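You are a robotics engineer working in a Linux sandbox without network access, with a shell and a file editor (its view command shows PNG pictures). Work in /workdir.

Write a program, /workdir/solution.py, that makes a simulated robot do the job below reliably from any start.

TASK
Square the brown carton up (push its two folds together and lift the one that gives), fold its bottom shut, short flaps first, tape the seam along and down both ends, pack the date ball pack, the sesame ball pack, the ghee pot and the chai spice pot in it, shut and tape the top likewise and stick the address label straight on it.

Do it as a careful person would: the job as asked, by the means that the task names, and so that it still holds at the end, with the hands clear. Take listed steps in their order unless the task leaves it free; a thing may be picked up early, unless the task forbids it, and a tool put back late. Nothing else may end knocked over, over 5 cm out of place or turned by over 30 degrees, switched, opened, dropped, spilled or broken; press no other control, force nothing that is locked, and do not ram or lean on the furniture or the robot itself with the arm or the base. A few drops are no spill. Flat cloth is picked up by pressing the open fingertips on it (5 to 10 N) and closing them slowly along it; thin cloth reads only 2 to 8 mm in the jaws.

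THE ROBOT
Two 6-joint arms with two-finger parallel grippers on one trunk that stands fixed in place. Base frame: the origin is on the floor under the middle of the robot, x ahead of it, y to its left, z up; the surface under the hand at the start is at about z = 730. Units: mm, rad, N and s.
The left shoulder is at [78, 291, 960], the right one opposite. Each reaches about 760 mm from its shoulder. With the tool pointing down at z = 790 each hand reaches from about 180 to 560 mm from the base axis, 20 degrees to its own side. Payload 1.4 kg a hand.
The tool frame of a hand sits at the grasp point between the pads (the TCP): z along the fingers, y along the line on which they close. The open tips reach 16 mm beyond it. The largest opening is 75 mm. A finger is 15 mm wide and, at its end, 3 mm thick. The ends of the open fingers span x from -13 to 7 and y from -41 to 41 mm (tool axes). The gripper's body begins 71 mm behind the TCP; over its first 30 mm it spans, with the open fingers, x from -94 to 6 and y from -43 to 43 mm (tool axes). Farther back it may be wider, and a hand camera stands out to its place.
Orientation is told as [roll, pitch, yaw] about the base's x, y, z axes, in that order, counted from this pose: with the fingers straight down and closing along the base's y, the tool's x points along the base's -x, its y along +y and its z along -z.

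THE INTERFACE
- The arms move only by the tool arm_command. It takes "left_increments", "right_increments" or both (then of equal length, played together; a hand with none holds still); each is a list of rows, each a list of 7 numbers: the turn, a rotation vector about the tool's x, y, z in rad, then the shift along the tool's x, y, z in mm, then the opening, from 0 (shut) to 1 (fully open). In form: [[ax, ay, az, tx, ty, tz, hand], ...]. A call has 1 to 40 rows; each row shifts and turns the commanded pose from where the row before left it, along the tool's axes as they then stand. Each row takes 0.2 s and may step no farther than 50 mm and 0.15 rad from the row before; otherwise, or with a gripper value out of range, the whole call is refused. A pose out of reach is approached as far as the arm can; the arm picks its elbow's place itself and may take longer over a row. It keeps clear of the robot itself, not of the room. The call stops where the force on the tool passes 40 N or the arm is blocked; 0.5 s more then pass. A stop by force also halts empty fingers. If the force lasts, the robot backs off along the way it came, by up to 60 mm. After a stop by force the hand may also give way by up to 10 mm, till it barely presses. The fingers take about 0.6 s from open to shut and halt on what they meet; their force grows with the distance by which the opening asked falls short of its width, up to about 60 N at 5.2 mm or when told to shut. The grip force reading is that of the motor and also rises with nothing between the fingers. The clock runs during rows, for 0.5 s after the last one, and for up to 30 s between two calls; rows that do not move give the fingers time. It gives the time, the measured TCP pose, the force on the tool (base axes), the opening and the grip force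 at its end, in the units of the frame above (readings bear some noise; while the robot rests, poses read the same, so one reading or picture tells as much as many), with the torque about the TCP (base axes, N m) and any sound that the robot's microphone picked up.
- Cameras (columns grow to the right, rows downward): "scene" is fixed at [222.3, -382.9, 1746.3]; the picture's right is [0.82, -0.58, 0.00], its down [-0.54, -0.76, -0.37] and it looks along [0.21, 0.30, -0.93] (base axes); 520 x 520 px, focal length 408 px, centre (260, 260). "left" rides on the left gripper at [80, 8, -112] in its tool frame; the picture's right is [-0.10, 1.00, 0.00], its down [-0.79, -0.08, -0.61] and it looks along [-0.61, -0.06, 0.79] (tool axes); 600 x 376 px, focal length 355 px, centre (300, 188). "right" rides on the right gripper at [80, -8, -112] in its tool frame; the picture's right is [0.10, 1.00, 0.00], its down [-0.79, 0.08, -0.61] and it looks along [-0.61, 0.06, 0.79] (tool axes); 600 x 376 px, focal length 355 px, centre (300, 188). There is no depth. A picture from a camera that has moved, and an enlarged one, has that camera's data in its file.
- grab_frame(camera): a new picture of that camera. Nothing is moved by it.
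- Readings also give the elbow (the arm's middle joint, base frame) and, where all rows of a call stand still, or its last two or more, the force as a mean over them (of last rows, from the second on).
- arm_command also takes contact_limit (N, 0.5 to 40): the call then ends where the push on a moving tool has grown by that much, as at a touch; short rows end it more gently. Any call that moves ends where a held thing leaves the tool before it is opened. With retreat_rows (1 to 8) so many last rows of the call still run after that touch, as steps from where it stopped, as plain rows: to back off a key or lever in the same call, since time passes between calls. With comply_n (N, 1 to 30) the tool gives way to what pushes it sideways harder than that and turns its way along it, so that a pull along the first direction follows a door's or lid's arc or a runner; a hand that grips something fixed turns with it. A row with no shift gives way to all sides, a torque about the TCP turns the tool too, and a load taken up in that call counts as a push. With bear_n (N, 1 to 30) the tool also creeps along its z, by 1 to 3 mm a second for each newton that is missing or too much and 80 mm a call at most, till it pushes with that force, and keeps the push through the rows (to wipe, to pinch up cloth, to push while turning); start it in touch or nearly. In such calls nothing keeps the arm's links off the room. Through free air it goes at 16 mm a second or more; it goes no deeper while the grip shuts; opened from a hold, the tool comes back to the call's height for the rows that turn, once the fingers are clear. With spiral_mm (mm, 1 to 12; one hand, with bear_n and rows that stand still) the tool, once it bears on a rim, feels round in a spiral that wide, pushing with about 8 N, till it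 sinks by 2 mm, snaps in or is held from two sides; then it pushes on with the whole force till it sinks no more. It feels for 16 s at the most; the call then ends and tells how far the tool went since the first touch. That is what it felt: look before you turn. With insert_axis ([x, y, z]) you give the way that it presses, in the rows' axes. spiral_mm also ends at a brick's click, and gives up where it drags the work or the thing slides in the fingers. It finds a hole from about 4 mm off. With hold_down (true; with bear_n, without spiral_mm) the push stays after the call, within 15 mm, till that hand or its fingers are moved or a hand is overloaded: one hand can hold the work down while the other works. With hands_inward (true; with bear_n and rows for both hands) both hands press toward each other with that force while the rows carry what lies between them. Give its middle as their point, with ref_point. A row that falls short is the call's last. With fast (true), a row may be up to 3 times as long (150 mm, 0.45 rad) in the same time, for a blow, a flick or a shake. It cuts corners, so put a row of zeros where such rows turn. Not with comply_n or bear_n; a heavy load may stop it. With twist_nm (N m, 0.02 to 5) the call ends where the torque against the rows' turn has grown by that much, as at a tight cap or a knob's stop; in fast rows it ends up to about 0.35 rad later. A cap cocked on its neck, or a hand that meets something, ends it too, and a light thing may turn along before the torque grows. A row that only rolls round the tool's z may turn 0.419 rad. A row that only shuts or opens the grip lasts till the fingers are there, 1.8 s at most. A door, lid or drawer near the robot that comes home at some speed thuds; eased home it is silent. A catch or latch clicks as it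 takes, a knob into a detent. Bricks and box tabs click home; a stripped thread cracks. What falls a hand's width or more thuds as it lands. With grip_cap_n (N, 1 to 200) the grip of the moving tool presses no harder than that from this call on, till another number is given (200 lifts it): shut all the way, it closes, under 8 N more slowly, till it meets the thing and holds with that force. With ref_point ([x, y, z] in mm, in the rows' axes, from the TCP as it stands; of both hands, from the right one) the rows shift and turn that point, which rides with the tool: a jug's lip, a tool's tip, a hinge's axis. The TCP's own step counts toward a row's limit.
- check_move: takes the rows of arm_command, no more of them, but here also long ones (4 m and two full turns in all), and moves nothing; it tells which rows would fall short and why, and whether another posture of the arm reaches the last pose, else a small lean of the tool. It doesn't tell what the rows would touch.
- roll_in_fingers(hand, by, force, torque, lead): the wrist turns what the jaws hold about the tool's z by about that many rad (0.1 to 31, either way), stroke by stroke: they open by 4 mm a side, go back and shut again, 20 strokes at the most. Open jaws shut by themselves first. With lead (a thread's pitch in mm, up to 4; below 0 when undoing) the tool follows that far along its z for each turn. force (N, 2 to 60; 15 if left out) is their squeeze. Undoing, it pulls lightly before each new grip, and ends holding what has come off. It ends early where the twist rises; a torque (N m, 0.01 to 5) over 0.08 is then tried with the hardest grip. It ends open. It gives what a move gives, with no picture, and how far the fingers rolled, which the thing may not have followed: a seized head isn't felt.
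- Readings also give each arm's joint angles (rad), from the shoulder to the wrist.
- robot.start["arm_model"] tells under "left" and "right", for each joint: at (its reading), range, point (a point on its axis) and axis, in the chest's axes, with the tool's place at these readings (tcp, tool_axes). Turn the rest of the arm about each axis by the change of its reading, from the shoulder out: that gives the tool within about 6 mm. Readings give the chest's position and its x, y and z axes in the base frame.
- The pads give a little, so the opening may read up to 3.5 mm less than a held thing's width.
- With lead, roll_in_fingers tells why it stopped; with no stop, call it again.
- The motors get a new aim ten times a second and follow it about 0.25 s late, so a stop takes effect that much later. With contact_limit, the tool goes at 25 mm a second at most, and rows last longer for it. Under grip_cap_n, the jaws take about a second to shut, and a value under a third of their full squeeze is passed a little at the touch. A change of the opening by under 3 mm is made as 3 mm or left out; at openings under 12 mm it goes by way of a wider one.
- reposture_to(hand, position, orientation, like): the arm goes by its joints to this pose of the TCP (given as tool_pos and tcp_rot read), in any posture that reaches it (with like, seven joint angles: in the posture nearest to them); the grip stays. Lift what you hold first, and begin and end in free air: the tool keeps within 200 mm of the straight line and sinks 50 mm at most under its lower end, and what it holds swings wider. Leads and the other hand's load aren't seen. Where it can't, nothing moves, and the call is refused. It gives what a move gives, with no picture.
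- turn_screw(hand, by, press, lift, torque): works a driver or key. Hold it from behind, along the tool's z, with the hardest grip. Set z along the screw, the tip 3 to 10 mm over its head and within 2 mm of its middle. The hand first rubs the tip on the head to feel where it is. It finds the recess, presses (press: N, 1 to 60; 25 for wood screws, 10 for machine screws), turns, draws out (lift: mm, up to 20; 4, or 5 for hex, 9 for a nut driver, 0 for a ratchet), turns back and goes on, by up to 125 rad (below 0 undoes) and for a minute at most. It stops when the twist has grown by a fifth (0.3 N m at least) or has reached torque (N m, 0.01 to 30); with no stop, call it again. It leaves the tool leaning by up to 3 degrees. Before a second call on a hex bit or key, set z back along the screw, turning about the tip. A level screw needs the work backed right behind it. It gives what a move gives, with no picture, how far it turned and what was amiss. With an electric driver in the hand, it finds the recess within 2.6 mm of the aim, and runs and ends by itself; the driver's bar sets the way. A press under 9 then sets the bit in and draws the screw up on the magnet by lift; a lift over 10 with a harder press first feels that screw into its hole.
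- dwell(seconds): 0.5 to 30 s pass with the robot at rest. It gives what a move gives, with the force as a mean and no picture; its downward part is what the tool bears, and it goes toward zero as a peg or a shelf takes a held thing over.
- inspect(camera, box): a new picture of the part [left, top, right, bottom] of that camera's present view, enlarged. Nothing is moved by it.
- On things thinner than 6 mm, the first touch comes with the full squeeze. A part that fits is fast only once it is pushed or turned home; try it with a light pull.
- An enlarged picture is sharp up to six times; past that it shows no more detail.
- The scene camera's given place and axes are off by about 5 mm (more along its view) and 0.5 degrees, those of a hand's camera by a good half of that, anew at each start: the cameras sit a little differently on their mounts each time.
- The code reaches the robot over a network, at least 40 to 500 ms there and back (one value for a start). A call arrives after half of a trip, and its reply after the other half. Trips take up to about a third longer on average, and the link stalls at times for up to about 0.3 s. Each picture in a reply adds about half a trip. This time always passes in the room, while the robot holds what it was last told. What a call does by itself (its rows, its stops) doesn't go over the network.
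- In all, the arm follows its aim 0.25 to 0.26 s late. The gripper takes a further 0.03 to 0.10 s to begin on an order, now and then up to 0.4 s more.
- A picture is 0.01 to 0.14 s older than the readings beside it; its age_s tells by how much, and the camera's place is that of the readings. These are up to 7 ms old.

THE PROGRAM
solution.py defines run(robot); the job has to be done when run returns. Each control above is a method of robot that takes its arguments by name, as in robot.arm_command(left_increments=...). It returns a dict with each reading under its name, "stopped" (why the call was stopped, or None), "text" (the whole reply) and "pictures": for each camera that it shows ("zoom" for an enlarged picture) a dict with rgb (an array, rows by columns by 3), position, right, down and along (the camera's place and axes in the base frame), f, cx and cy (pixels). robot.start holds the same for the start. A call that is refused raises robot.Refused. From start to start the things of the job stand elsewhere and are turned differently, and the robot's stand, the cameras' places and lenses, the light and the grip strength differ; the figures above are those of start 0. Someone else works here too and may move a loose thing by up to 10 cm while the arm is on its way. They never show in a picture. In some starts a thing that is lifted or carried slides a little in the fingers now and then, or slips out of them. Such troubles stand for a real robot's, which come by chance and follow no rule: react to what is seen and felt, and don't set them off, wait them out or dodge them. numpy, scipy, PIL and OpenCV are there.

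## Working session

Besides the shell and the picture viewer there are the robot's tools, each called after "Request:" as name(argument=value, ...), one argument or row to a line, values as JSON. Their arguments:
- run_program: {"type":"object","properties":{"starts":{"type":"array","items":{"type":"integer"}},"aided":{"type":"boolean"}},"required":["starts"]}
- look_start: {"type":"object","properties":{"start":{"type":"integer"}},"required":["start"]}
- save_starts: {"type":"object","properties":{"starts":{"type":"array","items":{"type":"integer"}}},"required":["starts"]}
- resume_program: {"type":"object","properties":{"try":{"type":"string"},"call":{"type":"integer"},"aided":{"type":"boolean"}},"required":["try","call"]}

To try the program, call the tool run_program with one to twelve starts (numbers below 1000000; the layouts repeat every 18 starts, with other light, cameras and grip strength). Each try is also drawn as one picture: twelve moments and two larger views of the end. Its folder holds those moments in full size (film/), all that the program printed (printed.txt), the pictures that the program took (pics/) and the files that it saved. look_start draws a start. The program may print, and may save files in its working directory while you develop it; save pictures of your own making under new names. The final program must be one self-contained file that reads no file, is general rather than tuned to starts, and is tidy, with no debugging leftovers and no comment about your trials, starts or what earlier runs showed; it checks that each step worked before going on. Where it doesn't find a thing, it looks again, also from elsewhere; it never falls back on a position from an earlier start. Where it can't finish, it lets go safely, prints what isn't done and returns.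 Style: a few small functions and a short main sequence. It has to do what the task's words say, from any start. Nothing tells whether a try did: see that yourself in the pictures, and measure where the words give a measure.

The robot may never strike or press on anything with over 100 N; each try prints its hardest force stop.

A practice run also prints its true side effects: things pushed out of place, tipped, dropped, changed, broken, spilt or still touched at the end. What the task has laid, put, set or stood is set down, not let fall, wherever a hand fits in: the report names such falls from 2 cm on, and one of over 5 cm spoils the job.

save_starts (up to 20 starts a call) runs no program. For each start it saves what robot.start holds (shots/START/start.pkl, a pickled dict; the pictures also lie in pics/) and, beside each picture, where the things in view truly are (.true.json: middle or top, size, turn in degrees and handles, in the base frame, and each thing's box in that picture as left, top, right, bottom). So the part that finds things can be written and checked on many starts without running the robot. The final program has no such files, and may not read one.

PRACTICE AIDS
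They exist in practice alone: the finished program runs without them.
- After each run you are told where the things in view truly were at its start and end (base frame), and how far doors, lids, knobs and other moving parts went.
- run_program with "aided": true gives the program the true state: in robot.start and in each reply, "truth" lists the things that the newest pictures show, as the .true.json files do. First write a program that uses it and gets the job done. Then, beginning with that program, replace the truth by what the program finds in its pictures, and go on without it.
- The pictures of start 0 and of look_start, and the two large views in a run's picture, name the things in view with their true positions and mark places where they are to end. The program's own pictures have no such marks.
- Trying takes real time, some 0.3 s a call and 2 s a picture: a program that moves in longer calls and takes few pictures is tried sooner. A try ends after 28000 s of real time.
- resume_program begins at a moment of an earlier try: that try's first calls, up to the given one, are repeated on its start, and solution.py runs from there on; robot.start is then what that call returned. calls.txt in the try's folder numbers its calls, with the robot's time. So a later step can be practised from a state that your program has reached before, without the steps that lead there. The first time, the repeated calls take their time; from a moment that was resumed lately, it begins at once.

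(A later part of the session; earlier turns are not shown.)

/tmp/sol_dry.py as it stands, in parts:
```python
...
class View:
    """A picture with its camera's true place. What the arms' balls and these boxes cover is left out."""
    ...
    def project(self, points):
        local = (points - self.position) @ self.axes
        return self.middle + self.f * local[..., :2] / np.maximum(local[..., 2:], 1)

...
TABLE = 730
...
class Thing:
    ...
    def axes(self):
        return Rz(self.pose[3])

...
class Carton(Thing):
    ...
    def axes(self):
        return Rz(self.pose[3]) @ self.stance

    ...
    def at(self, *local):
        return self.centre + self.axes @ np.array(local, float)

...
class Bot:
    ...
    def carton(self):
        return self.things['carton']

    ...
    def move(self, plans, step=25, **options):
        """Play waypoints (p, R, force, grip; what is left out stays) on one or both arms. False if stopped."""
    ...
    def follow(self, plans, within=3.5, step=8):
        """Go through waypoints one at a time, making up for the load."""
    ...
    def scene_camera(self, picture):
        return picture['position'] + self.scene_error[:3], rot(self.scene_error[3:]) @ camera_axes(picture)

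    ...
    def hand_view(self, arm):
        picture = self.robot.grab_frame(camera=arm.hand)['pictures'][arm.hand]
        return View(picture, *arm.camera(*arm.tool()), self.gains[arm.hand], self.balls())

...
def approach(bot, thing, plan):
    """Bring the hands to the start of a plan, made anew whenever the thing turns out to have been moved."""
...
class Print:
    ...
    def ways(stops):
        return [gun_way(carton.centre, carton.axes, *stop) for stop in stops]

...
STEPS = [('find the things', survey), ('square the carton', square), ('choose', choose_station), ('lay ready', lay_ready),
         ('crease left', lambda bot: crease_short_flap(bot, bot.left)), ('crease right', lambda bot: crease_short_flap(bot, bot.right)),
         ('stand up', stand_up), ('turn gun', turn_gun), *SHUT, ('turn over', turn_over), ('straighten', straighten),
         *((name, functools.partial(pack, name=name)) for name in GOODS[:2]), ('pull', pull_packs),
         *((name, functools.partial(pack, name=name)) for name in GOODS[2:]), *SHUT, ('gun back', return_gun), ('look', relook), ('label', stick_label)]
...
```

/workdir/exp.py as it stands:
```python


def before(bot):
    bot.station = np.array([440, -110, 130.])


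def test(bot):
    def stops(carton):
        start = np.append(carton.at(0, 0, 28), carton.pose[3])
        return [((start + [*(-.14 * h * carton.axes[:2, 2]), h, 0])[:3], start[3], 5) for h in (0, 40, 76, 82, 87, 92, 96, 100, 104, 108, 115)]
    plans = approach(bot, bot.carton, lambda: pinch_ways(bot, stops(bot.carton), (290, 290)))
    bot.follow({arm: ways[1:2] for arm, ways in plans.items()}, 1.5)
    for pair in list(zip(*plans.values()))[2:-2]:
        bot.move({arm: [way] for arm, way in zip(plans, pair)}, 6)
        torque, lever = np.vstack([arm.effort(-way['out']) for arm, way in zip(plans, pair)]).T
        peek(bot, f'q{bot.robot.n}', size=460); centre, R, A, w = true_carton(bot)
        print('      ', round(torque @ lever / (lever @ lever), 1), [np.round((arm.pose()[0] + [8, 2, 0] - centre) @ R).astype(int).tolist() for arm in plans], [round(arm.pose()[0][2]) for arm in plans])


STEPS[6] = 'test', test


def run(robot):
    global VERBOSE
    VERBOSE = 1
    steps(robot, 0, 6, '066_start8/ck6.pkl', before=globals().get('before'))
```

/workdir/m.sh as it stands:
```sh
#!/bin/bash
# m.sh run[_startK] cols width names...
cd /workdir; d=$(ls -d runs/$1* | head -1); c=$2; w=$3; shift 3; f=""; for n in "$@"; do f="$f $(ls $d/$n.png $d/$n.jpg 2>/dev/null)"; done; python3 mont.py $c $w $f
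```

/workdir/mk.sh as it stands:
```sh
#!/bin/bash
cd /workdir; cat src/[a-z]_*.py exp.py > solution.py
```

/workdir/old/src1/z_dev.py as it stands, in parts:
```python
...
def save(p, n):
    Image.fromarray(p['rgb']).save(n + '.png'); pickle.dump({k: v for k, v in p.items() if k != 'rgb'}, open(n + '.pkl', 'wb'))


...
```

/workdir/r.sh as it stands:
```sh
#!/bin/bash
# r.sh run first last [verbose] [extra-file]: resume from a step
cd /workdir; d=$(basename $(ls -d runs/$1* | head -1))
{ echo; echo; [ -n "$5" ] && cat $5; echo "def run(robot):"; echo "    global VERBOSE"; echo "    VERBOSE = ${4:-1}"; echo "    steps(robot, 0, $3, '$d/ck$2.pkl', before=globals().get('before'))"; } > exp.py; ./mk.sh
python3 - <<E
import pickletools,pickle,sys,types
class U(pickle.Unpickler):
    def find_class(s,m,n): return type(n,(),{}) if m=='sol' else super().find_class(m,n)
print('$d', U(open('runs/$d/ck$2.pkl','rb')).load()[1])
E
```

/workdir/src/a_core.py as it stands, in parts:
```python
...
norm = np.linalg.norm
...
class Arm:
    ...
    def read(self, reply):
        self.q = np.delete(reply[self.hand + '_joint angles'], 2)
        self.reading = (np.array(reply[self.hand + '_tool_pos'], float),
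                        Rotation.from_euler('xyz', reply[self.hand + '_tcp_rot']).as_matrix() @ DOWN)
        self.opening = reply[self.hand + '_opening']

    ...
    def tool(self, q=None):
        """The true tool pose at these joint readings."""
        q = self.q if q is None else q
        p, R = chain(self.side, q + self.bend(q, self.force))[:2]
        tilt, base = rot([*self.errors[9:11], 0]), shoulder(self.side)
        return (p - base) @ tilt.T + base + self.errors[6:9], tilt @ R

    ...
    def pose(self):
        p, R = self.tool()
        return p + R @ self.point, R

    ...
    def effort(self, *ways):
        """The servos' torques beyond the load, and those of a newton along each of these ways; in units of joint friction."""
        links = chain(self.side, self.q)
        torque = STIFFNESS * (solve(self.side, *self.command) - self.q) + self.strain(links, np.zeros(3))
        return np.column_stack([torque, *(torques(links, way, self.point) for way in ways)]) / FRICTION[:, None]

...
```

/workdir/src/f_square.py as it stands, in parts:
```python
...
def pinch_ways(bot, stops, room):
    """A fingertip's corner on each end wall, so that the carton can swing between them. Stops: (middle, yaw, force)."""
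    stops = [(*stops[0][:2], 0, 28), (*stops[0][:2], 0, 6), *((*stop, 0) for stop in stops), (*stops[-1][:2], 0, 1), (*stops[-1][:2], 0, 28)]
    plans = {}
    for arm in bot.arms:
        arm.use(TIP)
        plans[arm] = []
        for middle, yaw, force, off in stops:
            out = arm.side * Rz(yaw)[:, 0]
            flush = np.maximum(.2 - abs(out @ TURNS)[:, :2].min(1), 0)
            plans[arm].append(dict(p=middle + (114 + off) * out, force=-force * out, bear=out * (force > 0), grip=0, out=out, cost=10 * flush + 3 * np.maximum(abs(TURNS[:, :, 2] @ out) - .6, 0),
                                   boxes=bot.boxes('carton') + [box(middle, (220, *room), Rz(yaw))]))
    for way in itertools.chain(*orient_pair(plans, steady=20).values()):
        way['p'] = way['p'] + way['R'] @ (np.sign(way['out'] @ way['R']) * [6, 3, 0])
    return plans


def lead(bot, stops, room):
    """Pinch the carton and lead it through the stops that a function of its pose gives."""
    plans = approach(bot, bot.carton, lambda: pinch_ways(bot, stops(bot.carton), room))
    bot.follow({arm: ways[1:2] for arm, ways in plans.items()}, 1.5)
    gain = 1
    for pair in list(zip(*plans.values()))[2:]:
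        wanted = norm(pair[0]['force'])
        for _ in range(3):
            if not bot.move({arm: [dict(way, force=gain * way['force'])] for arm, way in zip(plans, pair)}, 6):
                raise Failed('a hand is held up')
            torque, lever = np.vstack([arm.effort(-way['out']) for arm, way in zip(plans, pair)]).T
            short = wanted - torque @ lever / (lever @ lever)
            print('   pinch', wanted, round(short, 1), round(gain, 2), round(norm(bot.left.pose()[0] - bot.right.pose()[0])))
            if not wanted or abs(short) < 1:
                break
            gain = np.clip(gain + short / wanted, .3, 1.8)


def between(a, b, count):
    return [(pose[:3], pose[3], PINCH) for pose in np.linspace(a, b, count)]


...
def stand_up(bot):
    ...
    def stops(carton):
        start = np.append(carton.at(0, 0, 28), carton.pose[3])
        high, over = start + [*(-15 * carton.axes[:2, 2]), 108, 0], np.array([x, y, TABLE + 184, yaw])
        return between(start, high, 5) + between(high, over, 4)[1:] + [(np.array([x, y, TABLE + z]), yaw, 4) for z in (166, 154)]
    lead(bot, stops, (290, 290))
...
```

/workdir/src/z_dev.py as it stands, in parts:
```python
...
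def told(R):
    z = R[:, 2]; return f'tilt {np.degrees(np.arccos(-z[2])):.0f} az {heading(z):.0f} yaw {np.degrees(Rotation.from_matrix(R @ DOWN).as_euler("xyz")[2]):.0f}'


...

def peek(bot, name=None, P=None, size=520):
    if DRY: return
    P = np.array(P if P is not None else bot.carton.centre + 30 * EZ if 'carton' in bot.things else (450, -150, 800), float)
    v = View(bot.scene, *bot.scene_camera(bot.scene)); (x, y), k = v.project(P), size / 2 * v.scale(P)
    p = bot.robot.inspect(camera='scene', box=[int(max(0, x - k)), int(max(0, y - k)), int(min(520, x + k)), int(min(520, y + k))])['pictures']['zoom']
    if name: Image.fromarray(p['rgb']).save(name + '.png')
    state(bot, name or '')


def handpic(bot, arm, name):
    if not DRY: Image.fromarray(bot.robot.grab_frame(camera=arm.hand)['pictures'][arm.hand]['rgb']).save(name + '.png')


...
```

Request:
resume_program(
  try="066_start8",
  call=211,
  aided=true,
)

```text
start 8: the program ran to its end; ended at 509 s after 33 calls; force stops 0; side effects: post carton right is still touched; post carton left is still touched; picture: runs/070_start8/film.png
truly, at the start (base frame, mm): brown carton middle [397.0, -88.0, 732.0], turned -104.0 degrees; date ball pack middle [422.0, 142.0, 761.0], turned -153.0 degrees; brown carton inside top [354.0, -77.0, 808.0], turned -104.0 degrees; sesame ball pack middle [383.0, 217.0, 761.0], turned -153.0 degrees; ghee pot middle [380.0, 322.0, 763.0], turned -153.0 degrees; chai spice pot middle [300.0, 281.0, 761.0], turned -153.0 degrees; address label middle [612.0, 22.0, 805.0], turned -66.0 degrees; order board middle [376.0, 231.0, 736.0], turned -153.0 degrees; brown carton front bottom flap middle [311.0, -66.0, 732.0], turned to 0.0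 degrees (shut 90.0, open 0.0); brown carton left bottom flap middle [323.0, -33.0, 738.0], turned to 0.0 degrees (shut 90.0, open 0.0); brown carton left wall middle [405.0, -54.0, 738.0], turned to 2.0 degrees (shut 90.0, open 0.0); brown carton back bottom flap middle [273.0, -211.0, 741.0], turned to 0.0 degrees (shut 90.0, open 0.0); brown carton back wall middle [360.0, -233.0, 741.0], turned to 178.0 degrees (shut 90.0, open 0.0); brown carton left top flap middle [488.0, -75.0, 738.0], turned to 0.0 degrees (shut 90.0, open 0.0); brown carton front top flap middle [483.0, -110.0, 732.0], turned to 0.0 degrees (shut 90.0, open 0.0); brown carton back top flap middle [446.0, -255.0, 741.0], turned to 0.0 degrees (shut 90.0, open 0.0)
truly, at the end (base frame, mm): brown carton middle [326.0, -92.0, 883.0], turned -71.0 degrees; date ball pack middle [422.0, 142.0, 761.0], turned -153.0 degrees; brown carton inside top [398.0, -69.0, 929.0], turned -71.0 degrees; sesame ball pack middle [364.0, 251.0, 761.0], turned -152.0 degrees; ghee pot middle [380.0, 322.0, 763.0], turned -153.0 degrees; chai spice pot middle [300.0, 281.0, 761.0], turned -153.0 degrees; address label middle [612.0, 22.0, 805.0], turned -66.0 degrees; brown carton left wall middle [363.0, 33.0, 890.0], turned to 84.9 degrees (shut 90.0, open 0.0); brown carton right bottom flap middle [431.0, -163.0, 959.0], turned to 32.1 degrees (shut 90.0, open 0.0); brown carton right wall middle [437.0, -178.0, 879.0], turned to 84.9 degrees (shut 90.0, open 0.0); brown carton left bottom flap middle [368.0, 6.0, 965.0], turned to 38.0 degrees (shut 90.0, open 0.0); brown carton left top flap middle [364.0, 36.0, 805.0], turned to 1.1 degrees (shut 90.0, open 0.0); brown carton right top flap middle [438.0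, -174.0, 794.0], turned to -0.0 degrees (shut 90.0, open 0.0); brown carton back bottom flap middle [475.0, -58.0, 975.0], turned to -1.3 degrees (shut 90.0, open 0.0); brown carton back wall middle [474.0, -54.0, 886.0], turned to 95.1 degrees (shut 90.0, open 0.0); brown carton front bottom flap middle [325.0, -97.0, 971.0], turned to -0.8 degrees (shut 90.0, open 0.0)
truly, parts that move: brown carton front bottom flap turns from 90 (shut) to 0 (open) degrees: 0 at the start, -0.8 to 0 on the way, -0.8 at the end; brown carton left bottom flap turns from 90 (shut) to 0 (open) degrees: 0 at the start, 0 to 38 on the way, 38 at the end; brown carton left wall turns from 90 (shut) to 0 (open) degrees: 2 at the start, 2 to 84.9 on the way, 84.9 at the end; brown carton back bottom flap turns from 90 (shut) to 0 (open) degrees: 0 at the start, -1.3 to 0 on the way, -1.3 at the end; brown carton back wall turns from 90 (shut) to 0 (open) degrees: 178 at the start, 95.1 to 178 on the way, 95.1 at the end; brown carton left top flap turns from 90 (shut) to 0 (open) degrees: 0 at the start, 0 to 1.1 on the way, 1.1 at the end; brown carton front top flap turns from 90 (shut) to 0 (open) degrees: 0 at the start, 0 to 0.4 on the way, 0.4 at the end; brown carton back top flap turns from 90 (shut) to 0 (open) degrees: 0 at the start, -0.2 to 0 on the way, -0.2 at the end
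  see 218 carton sure 1.6 [407 -71 809 108] moved [ 3 -4  0  1]
  T 218  c[413 -63 809] d[ 6 -8  0] r[1 0 0] w84.9 up[38 32 -1 -1] dn[1 -0 ? -0]
  T 223 q222 c[415 -68 809] d[ 0 -8  0] r[1 1 1] w84.9 up[38 32 -1 -1] dn[1 -0 0 -0]
       4.5 [[118, 8, 23], [-116, -4, 26]] [804, 810]
  T 225 q224 c[418 -67 836] d[  0 -11  27] r[-3 13  1] w84.9 up[38 32 -1 -1] dn[1 -0 ? ?]
       4.6 [[117, 5, 23], [-117, -6, 29]] [839, 847]
  T 227 q226 c[420 -67 862] d[  0 -14  53] r[-8 29  1] w84.9 up[38 32 -1 -1] dn[1 -0 ? ?]
       4.8 [[117, 3, 22], [-117, -8, 31]] [874, 880]
  T 229 q228 c[420 -67 866] d[  0 -14  57] r[-9 32  1] w84.9 up[38 32 -1 -1] dn[1 -0 ? ?]
       4.7 [[117, 2, 22], [-117, -8, 31]] [879, 886]
  T 231 q230 c[420 -67 869] d[ -1 -14  60] r[-10  36   2] w84.9 up[38 32 -1 -1] dn[1 -0 ? ?]
       4.7 [[117, 2, 22], [-117, -8, 31]] [885, 891]
  T 233 q232 c[420 -68 873] d[ -1 -13  64] r[-11  39   2] w84.9 up[38 32 -1 -1] dn[1 -0 ? ?]
       4.7 [[117, 1, 22], [-117, -8, 32]] [890, 896]
  T 235 q234 c[419 -68 875] d[ -1 -13  66] r[-12  42   1] w84.9 up[38 32 -1 -1] dn[1 -0 ? ?]
       4.7 [[117, 0, 22], [-117, -9, 32]] [894, 900]
  T 237 q236 c[419 -67 877] d[  0 -13  68] r[-13  46   1] w84.9 up[38 32 -1 -1] dn[1 -0 ? ?]
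       4.7 [[117, 1, 22], [-117, -8, 34]] [897, 904]
  T 239 q238 c[417 -68 879] d[  0 -10  70] r[-15  51   1] w84.9 up[38 32 -1 -1] dn[1 -0 ? ?]
       4.6 [[117, -1, 22], [-117, -8, 34]] [901, 908]
  T 241 q240 c[389 -76 878] d[ 0 18 69] r[ 24 -69  -2] w84.9 up[1 -0 ? ?] dn[38 32 -1 -1]
       4.6 [[117, 8, -26], [-117, 6, -43]] [905, 914]
  T 243 q242 c[400 -73 884] d[ 0  7 75] r[-25  85   2] w84.9 up[38 32 -1 -1] dn[1 -0 ? ?]
       4.8 [[117, -6, 24], [-117, -7, 41]] [913, 919]
#6 test @211 t509 cpu 14 m 0.30 s 7 g 30 
  T 244 s6 c[400 -73 884] d[ 0  7 75] r[-26  85   2] w84.9 up[38 32 -1 -1] dn[1 -0 ? ?]
END 7 @ 244
```

```bash
cd /workdir; python3 - <<'EOF'
s=open('src/z_dev.py').read()
s=s.replace("""    if name: Image.fromarray(p['rgb']).save(name + '.png')
""","""    if name: Image.fromarray(marked(bot, View(p, *bot.scene_camera(p)))).save(name + '.png')
""")
s=s.replace("def peek(bot,","""def marked(bot, v):
    im = np.ascontiguousarray(v.picture['rgb']).copy()
    for a in bot.arms:
        tcp, R = a.tool()
        for s in (1, -1):
            P = tcp + np.array([(x, s * (a.opening / 2 + y), z) for x, y, z in ((5, 7, -8), (3, 3, 16), (-9, 3, 16), (-32, 7, -8))]) @ R.T
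            if ((P - v.position) @ v.axes[:, 2]).min() > 20: cv2.polylines(im, [np.int32(v.project(P) * 16)], False, (0, 255, 255), 1, cv2.LINE_AA, 4)
    return im


def peek(bot,""")
s=s.replace("Image.fromarray(bot.robot.grab_frame(camera=arm.hand)['pictures'][arm.hand]['rgb']).save(name + '.png')","Image.fromarray(marked(bot, bot.hand_view(arm))).save(name + '.png')")
open('src/z_dev.py','w').write(s)
EOF
cat > /tmp/x.py <<'EOF'
def test(bot):
    def stops(carton):
        start = np.append(carton.at(0, 0, 28), carton.pose[3])
        return [((start + [*(-.14 * h * carton.axes[:2, 2]), h, 0])[:3], start[3], 5) for h in (0, 40, 76, 82, 87, 92, 96, 100, 104, 108, 115)]
    plans = approach(bot, bot.carton, lambda: pinch_ways(bot, stops(bot.carton), (290, 290)))
    bot.follow({arm: ways[1:2] for arm, ways in plans.items()}, 1.5)
    for k, pair in enumerate(list(zip(*plans.values()))[2:-2]):
        bot.move({arm: [way] for arm, way in zip(plans, pair)}, 6)
        if k in (0, 10):
            for arm in plans:
                print(told(arm.goal[1])); peek(bot, f'{arm.hand}{k}', arm.pose()[0], 200); handpic(bot, arm, f'h{arm.hand}{k}')


STEPS[6] = 'test', test


EOF
./r.sh 066 6 6 1 /tmp/x.py
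```

```text
066_start8 211
```

Request:
resume_program(
  try="066_start8",
  call=211,
  aided=true,
)

```text
start 8: the program ran to its end; ended at 506 s after 29 calls; force stops 0; side effects: post carton right is still touched; post carton left is still touched; picture: runs/071_start8/film.png
truly, at the start (base frame, mm): brown carton middle [397.0, -88.0, 732.0], turned -104.0 degrees; date ball pack middle [422.0, 142.0, 761.0], turned -153.0 degrees; brown carton inside top [354.0, -77.0, 808.0], turned -104.0 degrees; sesame ball pack middle [383.0, 217.0, 761.0], turned -153.0 degrees; ghee pot middle [380.0, 322.0, 763.0], turned -153.0 degrees; chai spice pot middle [300.0, 281.0, 761.0], turned -153.0 degrees; address label middle [612.0, 22.0, 805.0], turned -66.0 degrees; order board middle [376.0, 231.0, 736.0], turned -153.0 degrees; brown carton front bottom flap middle [311.0, -66.0, 732.0], turned to 0.0 degrees (shut 90.0, open 0.0); brown carton left bottom flap middle [323.0, -33.0, 738.0], turned to 0.0 degrees (shut 90.0, open 0.0); brown carton left wall middle [405.0, -54.0, 738.0], turned to 2.0 degrees (shut 90.0, open 0.0); brown carton back bottom flap middle [273.0, -211.0, 741.0], turned to 0.0 degrees (shut 90.0, open 0.0); brown carton back wall middle [360.0, -233.0, 741.0], turned to 178.0 degrees (shut 90.0, open 0.0); brown carton left top flap middle [488.0, -75.0, 738.0], turned to 0.0 degrees (shut 90.0, open 0.0); brown carton front top flap middle [483.0, -110.0, 732.0], turned to 0.0 degrees (shut 90.0, open 0.0); brown carton back top flap middle [446.0, -255.0, 741.0], turned to 0.0 degrees (shut 90.0, open 0.0)
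truly, at the end (base frame, mm): brown carton middle [322.0, -90.0, 883.0], turned -71.0 degrees; date ball pack middle [422.0, 142.0, 761.0], turned -153.0 degrees; brown carton inside top [395.0, -67.0, 928.0], turned -71.0 degrees; sesame ball pack middle [364.0, 251.0, 761.0], turned -152.0 degrees; ghee pot middle [380.0, 322.0, 763.0], turned -153.0 degrees; chai spice pot middle [300.0, 281.0, 761.0], turned -153.0 degrees; address label middle [612.0, 22.0, 805.0], turned -66.0 degrees; brown carton left wall middle [361.0, 34.0, 887.0], turned to 84.9 degrees (shut 90.0, open 0.0); brown carton right bottom flap middle [429.0, -161.0, 958.0], turned to 32.1 degrees (shut 90.0, open 0.0); brown carton right wall middle [433.0, -178.0, 879.0], turned to 84.9 degrees (shut 90.0, open 0.0); brown carton left bottom flap middle [367.0, 8.0, 963.0], turned to 38.0 degrees (shut 90.0, open 0.0); brown carton left top flap middle [360.0, 36.0, 802.0], turned to 1.1 degrees (shut 90.0, open 0.0); brown carton right top flap middle [431.0, -175.0, 794.0], turned to -0.0 degrees (shut 90.0, open 0.0); brown carton back bottom flap middle [473.0, -57.0, 971.0], turned to -1.3 degrees (shut 90.0, open 0.0); brown carton back wall middle [471.0, -54.0, 883.0], turned to 95.1 degrees (shut 90.0, open 0.0); brown carton front bottom flap middle [323.0, -94.0, 972.0], turned to -0.8 degrees (shut 90.0, open 0.0)
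truly, parts that move: brown carton front bottom flap turns from 90 (shut) to 0 (open) degrees: 0 at the start, -0.8 to 0 on the way, -0.8 at the end; brown carton left bottom flap turns from 90 (shut) to 0 (open) degrees: 0 at the start, 0 to 38 on the way, 38 at the end; brown carton left wall turns from 90 (shut) to 0 (open) degrees: 2 at the start, 2 to 84.9 on the way, 84.9 at the end; brown carton back bottom flap turns from 90 (shut) to 0 (open) degrees: 0 at the start, -1.3 to 0 on the way, -1.3 at the end; brown carton back wall turns from 90 (shut) to 0 (open) degrees: 178 at the start, 95.1 to 178 on the way, 95.1 at the end; brown carton left top flap turns from 90 (shut) to 0 (open) degrees: 0 at the start, 0 to 1.1 on the way, 1.1 at the end; brown carton front top flap turns from 90 (shut) to 0 (open) degrees: 0 at the start, 0 to 0.4 on the way, 0.4 at the end; brown carton back top flap turns from 90 (shut) to 0 (open) degrees: 0 at the start, -0.2 to 0 on the way, -0.2 at the end
  see 218 carton sure 1.6 [406 -70 809 107] moved [ 2 -2  0  0]
  T 218  c[413 -63 809] d[ 5 -9  0] r[1 0 0] w84.9 up[38 32 -1 -1] dn[1 -0 ? -0]
tilt 42 az -105 yaw 37
  T 222 left0 c[414 -65 809] d[ 2 -9  0] r[1 1 1] w84.9 up[38 32 -1 -1] dn[1 -0 0 ?]
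tilt 49 az 67 yaw 4
  T 224 right0 c[414 -66 809] d[ 1 -9  0] r[1 1 1] w84.9 up[38 32 -1 -1] dn[1 -0 ? -0]
tilt 42 az -105 yaw 37
  T 236 left10 c[392 -73 883] d[ 1 13 74] r[ 26 -78  -2] w84.9 up[1 -0 ? ?] dn[38 32 -1 -1]
tilt 49 az 67 yaw 4
  T 238 right10 c[397 -72 883] d[ 1  9 74] r[ 29 -85  -2] w84.9 up[1 -0 ? ?] dn[38 32 -1 -1]
#6 test @211 t504 cpu 12 m 0.30 s 9 g 30 
  T 240 s6 c[397 -72 883] d[ 1  9 74] r[ 29 -85  -2] w84.9 up[1 -0 ? ?] dn[38 32 -1 -1]
END 7 @ 240
```

```bash
cd /workdir; cat mont.py; ./m.sh 071 4 400 left0 right0 left10 right10 hleft0 hright0 hleft10 hright10
```

```text
import sys
from PIL import Image, ImageDraw
import os
def mont(fs, out='v/a.png', cols=3, w=520):
    ims=[Image.open(f).convert('RGB') for f in fs]
    ims=[i.resize((w,int(i.height*w/i.width)),Image.LANCZOS) for i in ims]
    rows=[ims[i:i+cols] for i in range(0,len(ims),cols)]
    W=Image.new('RGB',(w*min(cols,len(ims)),sum(max(i.height for i in r) for r in rows)))
    y=0;k=0
    for r in rows:
        for j,i in enumerate(r):
            W.paste(i,(j*w,y)); ImageDraw.Draw(W).text((j*w+3,y+2),os.path.basename(fs[k])[:-4],fill=(255,255,0)); k+=1
        y+=max(i.height for i in r)
    W.save(out)
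if __name__=='__main__':
    mont(sys.argv[3:],cols=int(sys.argv[1]),w=int(sys.argv[2]))
```

View /workdir/v/a.png

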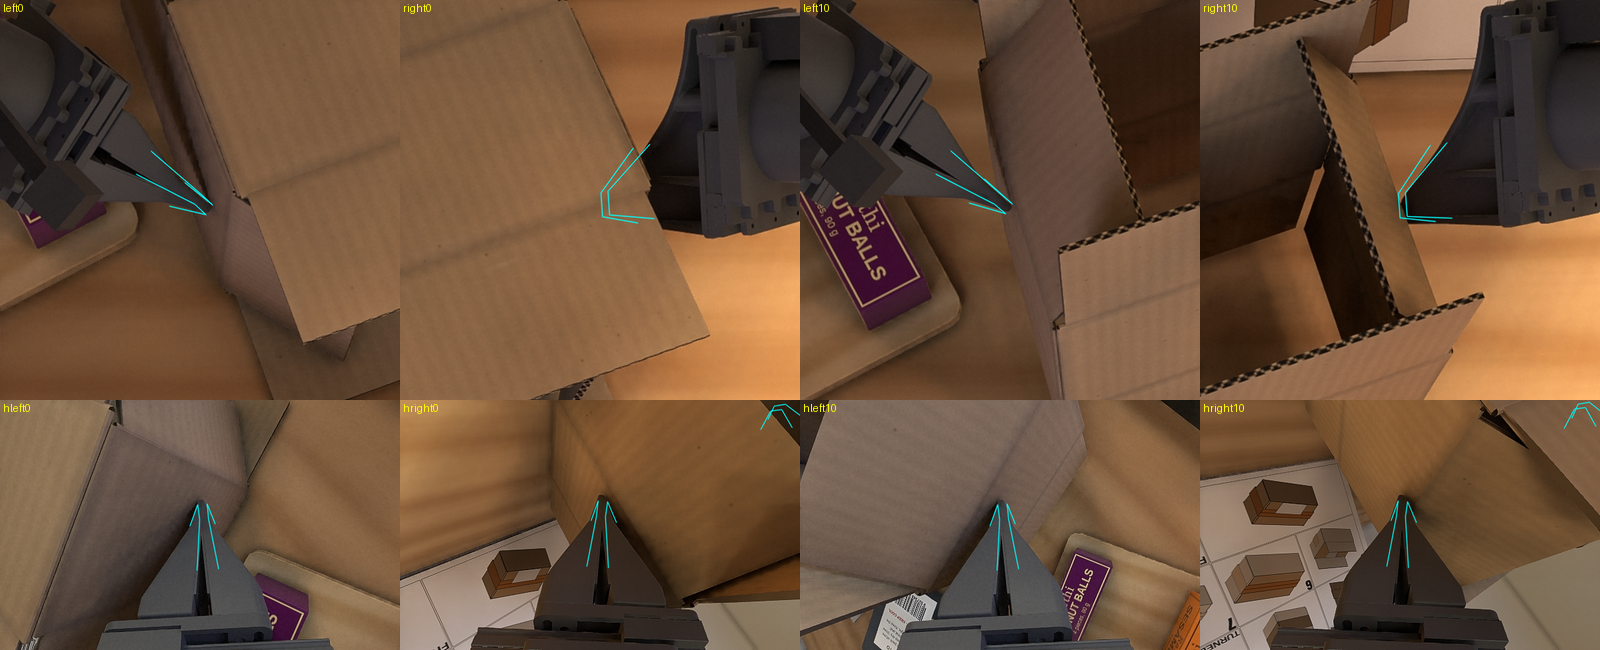

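```bash
cd /workdir; python3 - <<'EOF'
s=open('src/f_square.py').read()
old=s[s.index("    gain = 1\n"):s.index("def between")]
new='''    gain, spans = 1, []
    for pair in list(zip(*plans.values()))[2:-2]:
        held = bot.move({arm: [dict(way, force=gain * way['force'])] for arm, way in zip(plans, pair)}, 6)
        spans.append(norm(bot.left.pose()[0] - bot.right.pose()[0]))
        if not held or spans[-1] < spans[0] - 10:
            break
        torque, lever = np.vstack([arm.effort(-way['out']) for arm, way in zip(plans, pair)]).T
        gain = np.clip(gain + .6 * (1 - torque @ lever / (lever @ lever) / norm(pair[0]['force'])), .6, 1.5)
    for off in (1, 26):
        bot.move({arm: [dict(p=way['p'] + off * way['out'], force=0)] for arm, way in zip(plans, pair)}, 6)


'''
s=s.replace(old,new)
s=s.replace(", *((*stop, 0) for stop in stops), (*stops[-1][:2], 0, 1), (*stops[-1][:2], 0, 28)]",", *((*stop, 0) for stop in stops), (*stops[-1][:2], 0, 26)]")
s=s.replace("[2:-2]:","[2:-1]:")
s=s.replace("carton.at(0, 0, 28), carton.pose[3])","carton.at(0, 0, 22), carton.pose[3])")
s=s.replace("[*(-15 * carton.axes[:2, 2]), 108, 0], np.array([x, y, TABLE + 184, yaw])","[*(-15 * carton.axes[:2, 2]), 106, 0], np.array([x, y, TABLE + 178, yaw])")
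s=s.replace("yaw, 4) for z in (166, 154)]","yaw, 4) for z in (160, 148)]")
open('src/f_square.py','w').write(s)
EOF
cat > /tmp/x.py <<'EOF'
def before(bot):
    bot.station = np.array([440, -110, 130.])


EOF
./r.sh 066 6 17 1 /tmp/x.py
```

```text
066_start8 211
```

Request:
resume_program(
  try="066_start8",
  call=211,
  aided=true,
)

```text
start 8: the program ran to its end; ended at 978 s after 295 calls; force stops 0; side effects: post carton back bottom is still touched; post gun is still touched; picture: runs/072_start8/film.png
truly, at the start (base frame, mm): brown carton middle [397.0, -88.0, 732.0], turned -104.0 degrees; date ball pack middle [422.0, 142.0, 761.0], turned -153.0 degrees; brown carton inside top [354.0, -77.0, 808.0], turned -104.0 degrees; sesame ball pack middle [383.0, 217.0, 761.0], turned -153.0 degrees; ghee pot middle [380.0, 322.0, 763.0], turned -153.0 degrees; chai spice pot middle [300.0, 281.0, 761.0], turned -153.0 degrees; address label middle [612.0, 22.0, 805.0], turned -66.0 degrees; order board middle [376.0, 231.0, 736.0], turned -153.0 degrees; brown carton front bottom flap middle [311.0, -66.0, 732.0], turned to 0.0 degrees (shut 90.0, open 0.0); brown carton left bottom flap middle [323.0, -33.0, 738.0], turned to 0.0 degrees (shut 90.0, open 0.0); brown carton left wall middle [405.0, -54.0, 738.0], turned to 2.0 degrees (shut 90.0, open 0.0); brown carton back bottom flap middle [273.0, -211.0, 741.0], turned to 0.0 degrees (shut 90.0, open 0.0); brown carton back wall middle [360.0, -233.0, 741.0], turned to 178.0 degrees (shut 90.0, open 0.0); brown carton left top flap middle [488.0, -75.0, 738.0], turned to 0.0 degrees (shut 90.0, open 0.0); brown carton front top flap middle [483.0, -110.0, 732.0],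 turned to 0.0 degrees (shut 90.0, open 0.0); brown carton back top flap middle [446.0, -255.0, 741.0], turned to 0.0 degrees (shut 90.0, open 0.0)
truly, at the end (base frame, mm): brown carton middle [388.0, -148.0, 857.0], turned -51.0 degrees; date ball pack middle [422.0, 142.0, 761.0], turned -153.0 degrees; brown carton inside top [448.0, -99.0, 901.0], turned -51.0 degrees; sesame ball pack middle [364.0, 251.0, 761.0], turned -152.0 degrees; ghee pot middle [380.0, 322.0, 763.0], turned -153.0 degrees; chai spice pot middle [300.0, 281.0, 761.0], turned -153.0 degrees; address label middle [612.0, 22.0, 805.0], turned -66.0 degrees; red tape gun middle [278.0, 91.0, 1012.0], turned -58.0 degrees; brown carton left bottom flap middle [402.0, -45.0, 903.0], turned to 90.0 degrees (shut 90.0, open 0.0); brown carton back bottom flap middle [482.0, -80.0, 907.0], turned to 90.3 degrees (shut 90.0, open 0.0); brown carton left wall middle [379.0, -15.0, 856.0], turned to 87.5 degrees (shut 90.0, open 0.0); brown carton back wall middle [511.0, -56.0, 856.0], turned to 92.5 degrees (shut 90.0, open 0.0); brown carton front bottom flap middle [418.0, -124.0, 907.0], turned to 90.2 degrees (shut 90.0, open 0.0); brown carton right bottom flap middle [498.0, -158.0, 901.0], turned to 93.4 degrees (shut 90.0, open 0.0); brown carton left top flap middle [379.0, -16.0, 771.0], turned to 0.8 degrees (shut 90.0, open 0.0); brown carton right wall middle [520.0, -189.0, 856.0], turned to 87.5 degrees (shut 90.0, open 0.0)
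truly, parts that move: brown carton front bottom flap turns from 90 (shut) to 0 (open) degrees: 0 at the start, -5.4 to 90.7 on the way, 90.2 at the end; brown carton left bottom flap turns from 90 (shut) to 0 (open) degrees: 0 at the start, 0 to 104.2 on the way, 90 at the end; brown carton left wall turns from 90 (shut) to 0 (open) degrees: 2 at the start, 2 to 88.3 on the way, 87.5 at the end; brown carton back bottom flap turns from 90 (shut) to 0 (open) degrees: 0 at the start, -4.4 to 90.3 on the way, 90.3 at the end; brown carton back wall turns from 90 (shut) to 0 (open) degrees: 178 at the start, 91.7 to 178 on the way, 92.5 at the end; brown carton left top flap turns from 90 (shut) to 0 (open) degrees: 0 at the start, 0 to 1.1 on the way, 0.8 at the end; brown carton front top flap turns from 90 (shut) to 0 (open) degrees: 0 at the start, -1 to 5.2 on the way, -0.2 at the end; brown carton back top flap turns from 90 (shut) to 0 (open) degrees: 0 at the start, -0.2 to 7.5 on the way, 6.8 at the end
0] r[0 0 4] w88.3 up[60 94 -1 -1] dn[1 -0 ? ?]
  see 318 carton sure 2.0 [ 452 -116  856  137] moved [ -1 -11   0   5]
#9 look @315 t651 cpu 1 m 0.01r[ 501 -213  980] s 999 g 26 <<<
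  see 323 carton sure 1.9 [ 452 -115  856  137] moved [-1  0  0  0]
  T 323  c[ 459 -113  856] d[-5 -7  0] r[ 0  0 -1] w88.3 up[60 94 -1 -1] dn[1 ? ? 0]
#10 fold the near flap @318 t710 cpu 3 m 0.26 s -2r[393 -87 914] g 28 
  T 359 s10 c[ 462 -113  856] d[-7 -8  0] r[ 0  0 -1] w87.6 up[103 94 88 -0] dn[1 ? -1 2]
#11 fold the far flap @359 t748 cpu 2 m 0.28 s 6 g 21 
  T 386 s11 c[ 456 -120  856] d[-7  1  0] r[ 0  0 -1] w87.4 up[89 94 53 47] dn[1 ? 2 ?]
  see 390 carton sure 1.9 [ 452 -123  856  138] moved [ 0 -8  0  0]
#12 look @386 t766 cpu 1 m 0.25 s 999 g 44 
  see 397 carton sure 1.6 [ 452 -118  856  137] moved [ 0  4  0 -1]
  T 397  c[ 456 -120  856] d[-4 -2  0] r[0 0 0] w87.4 up[89 94 53 ?] dn[1 -0 ? ?]
  see 407 carton sure 2.0 [ 434 -107  856  128] moved [-4  0  0  1]
#13 straighten @390 t816 cpu 9 m 0.20 s 8 g 30 
  see 412 tape g sure 2.3 [ 357 -506  759   24] moved [ 1  2  0 -1]
  see 424 carton sure 2.0 [ 434 -106  856  128] moved [0 0 0 0]
  T 424  c[ 443 -106  856] d[-5 -8  0] r[ 0  0 -1] w87.4 up[89 94 53 47] dn[1 ? ? ?]
  !! 464 heard: rip, rip
  !! 471 heard: rip, rip
  !! 475 heard: rip, rip
  !! 483 the left forearm leant on something, up to 5 N
  !! 484 the left forearm leant on something, up to 6 N
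  !! 485 the left forearm leant on something, up to 6 N
  !! 486 the left forearm leant on something, up to 11 N
  !! 487 the left forearm leant on something, up to 11 N
  !! 502 the left upper arm leant on something, up to 9 N
  !! 503 the left upper arm leant on something, up to 15 N
  !! 504 right hand out of reach, approached as far as the arm can: row 1 (row 1: the arm would meet the other arm; short by 3.0 mm and 0.017 rad)
  !! 504 the left upper arm leant on something, up to 14 N
  !! 505 right hand out of reach, approached as far as the arm can: row 1 (row 1: the arm would meet the other arm; short by 4.0 mm and 0.017 rad)
  !! 505 the left upper arm leant on something, up to 12 N
  FAILED a hand is held up ['tape_seam:1452', 'follow:710']
    505  l [447.2 -19.1 911.7] e [1.2 2.1 0.7] [-0.3  0.5  0.2] F [  1.9  -2.3 -13.9] o 0.0
    505  r [299.9  29.7 880.6] e [0. 0. 0.] [0. 0. 0.] F [ 0.8 -0.5 -5. ] o 21.8
#14 tape @407 t978 cpu 11 m 0.25 s 1 g 21  rips 17 snaps 0
  T 506 s14 c[ 449 -102  856] d[ -6 -15   0] r[0 0 1] w87.5 up[90 93 90 90] dn[1 ? ? 7]
```

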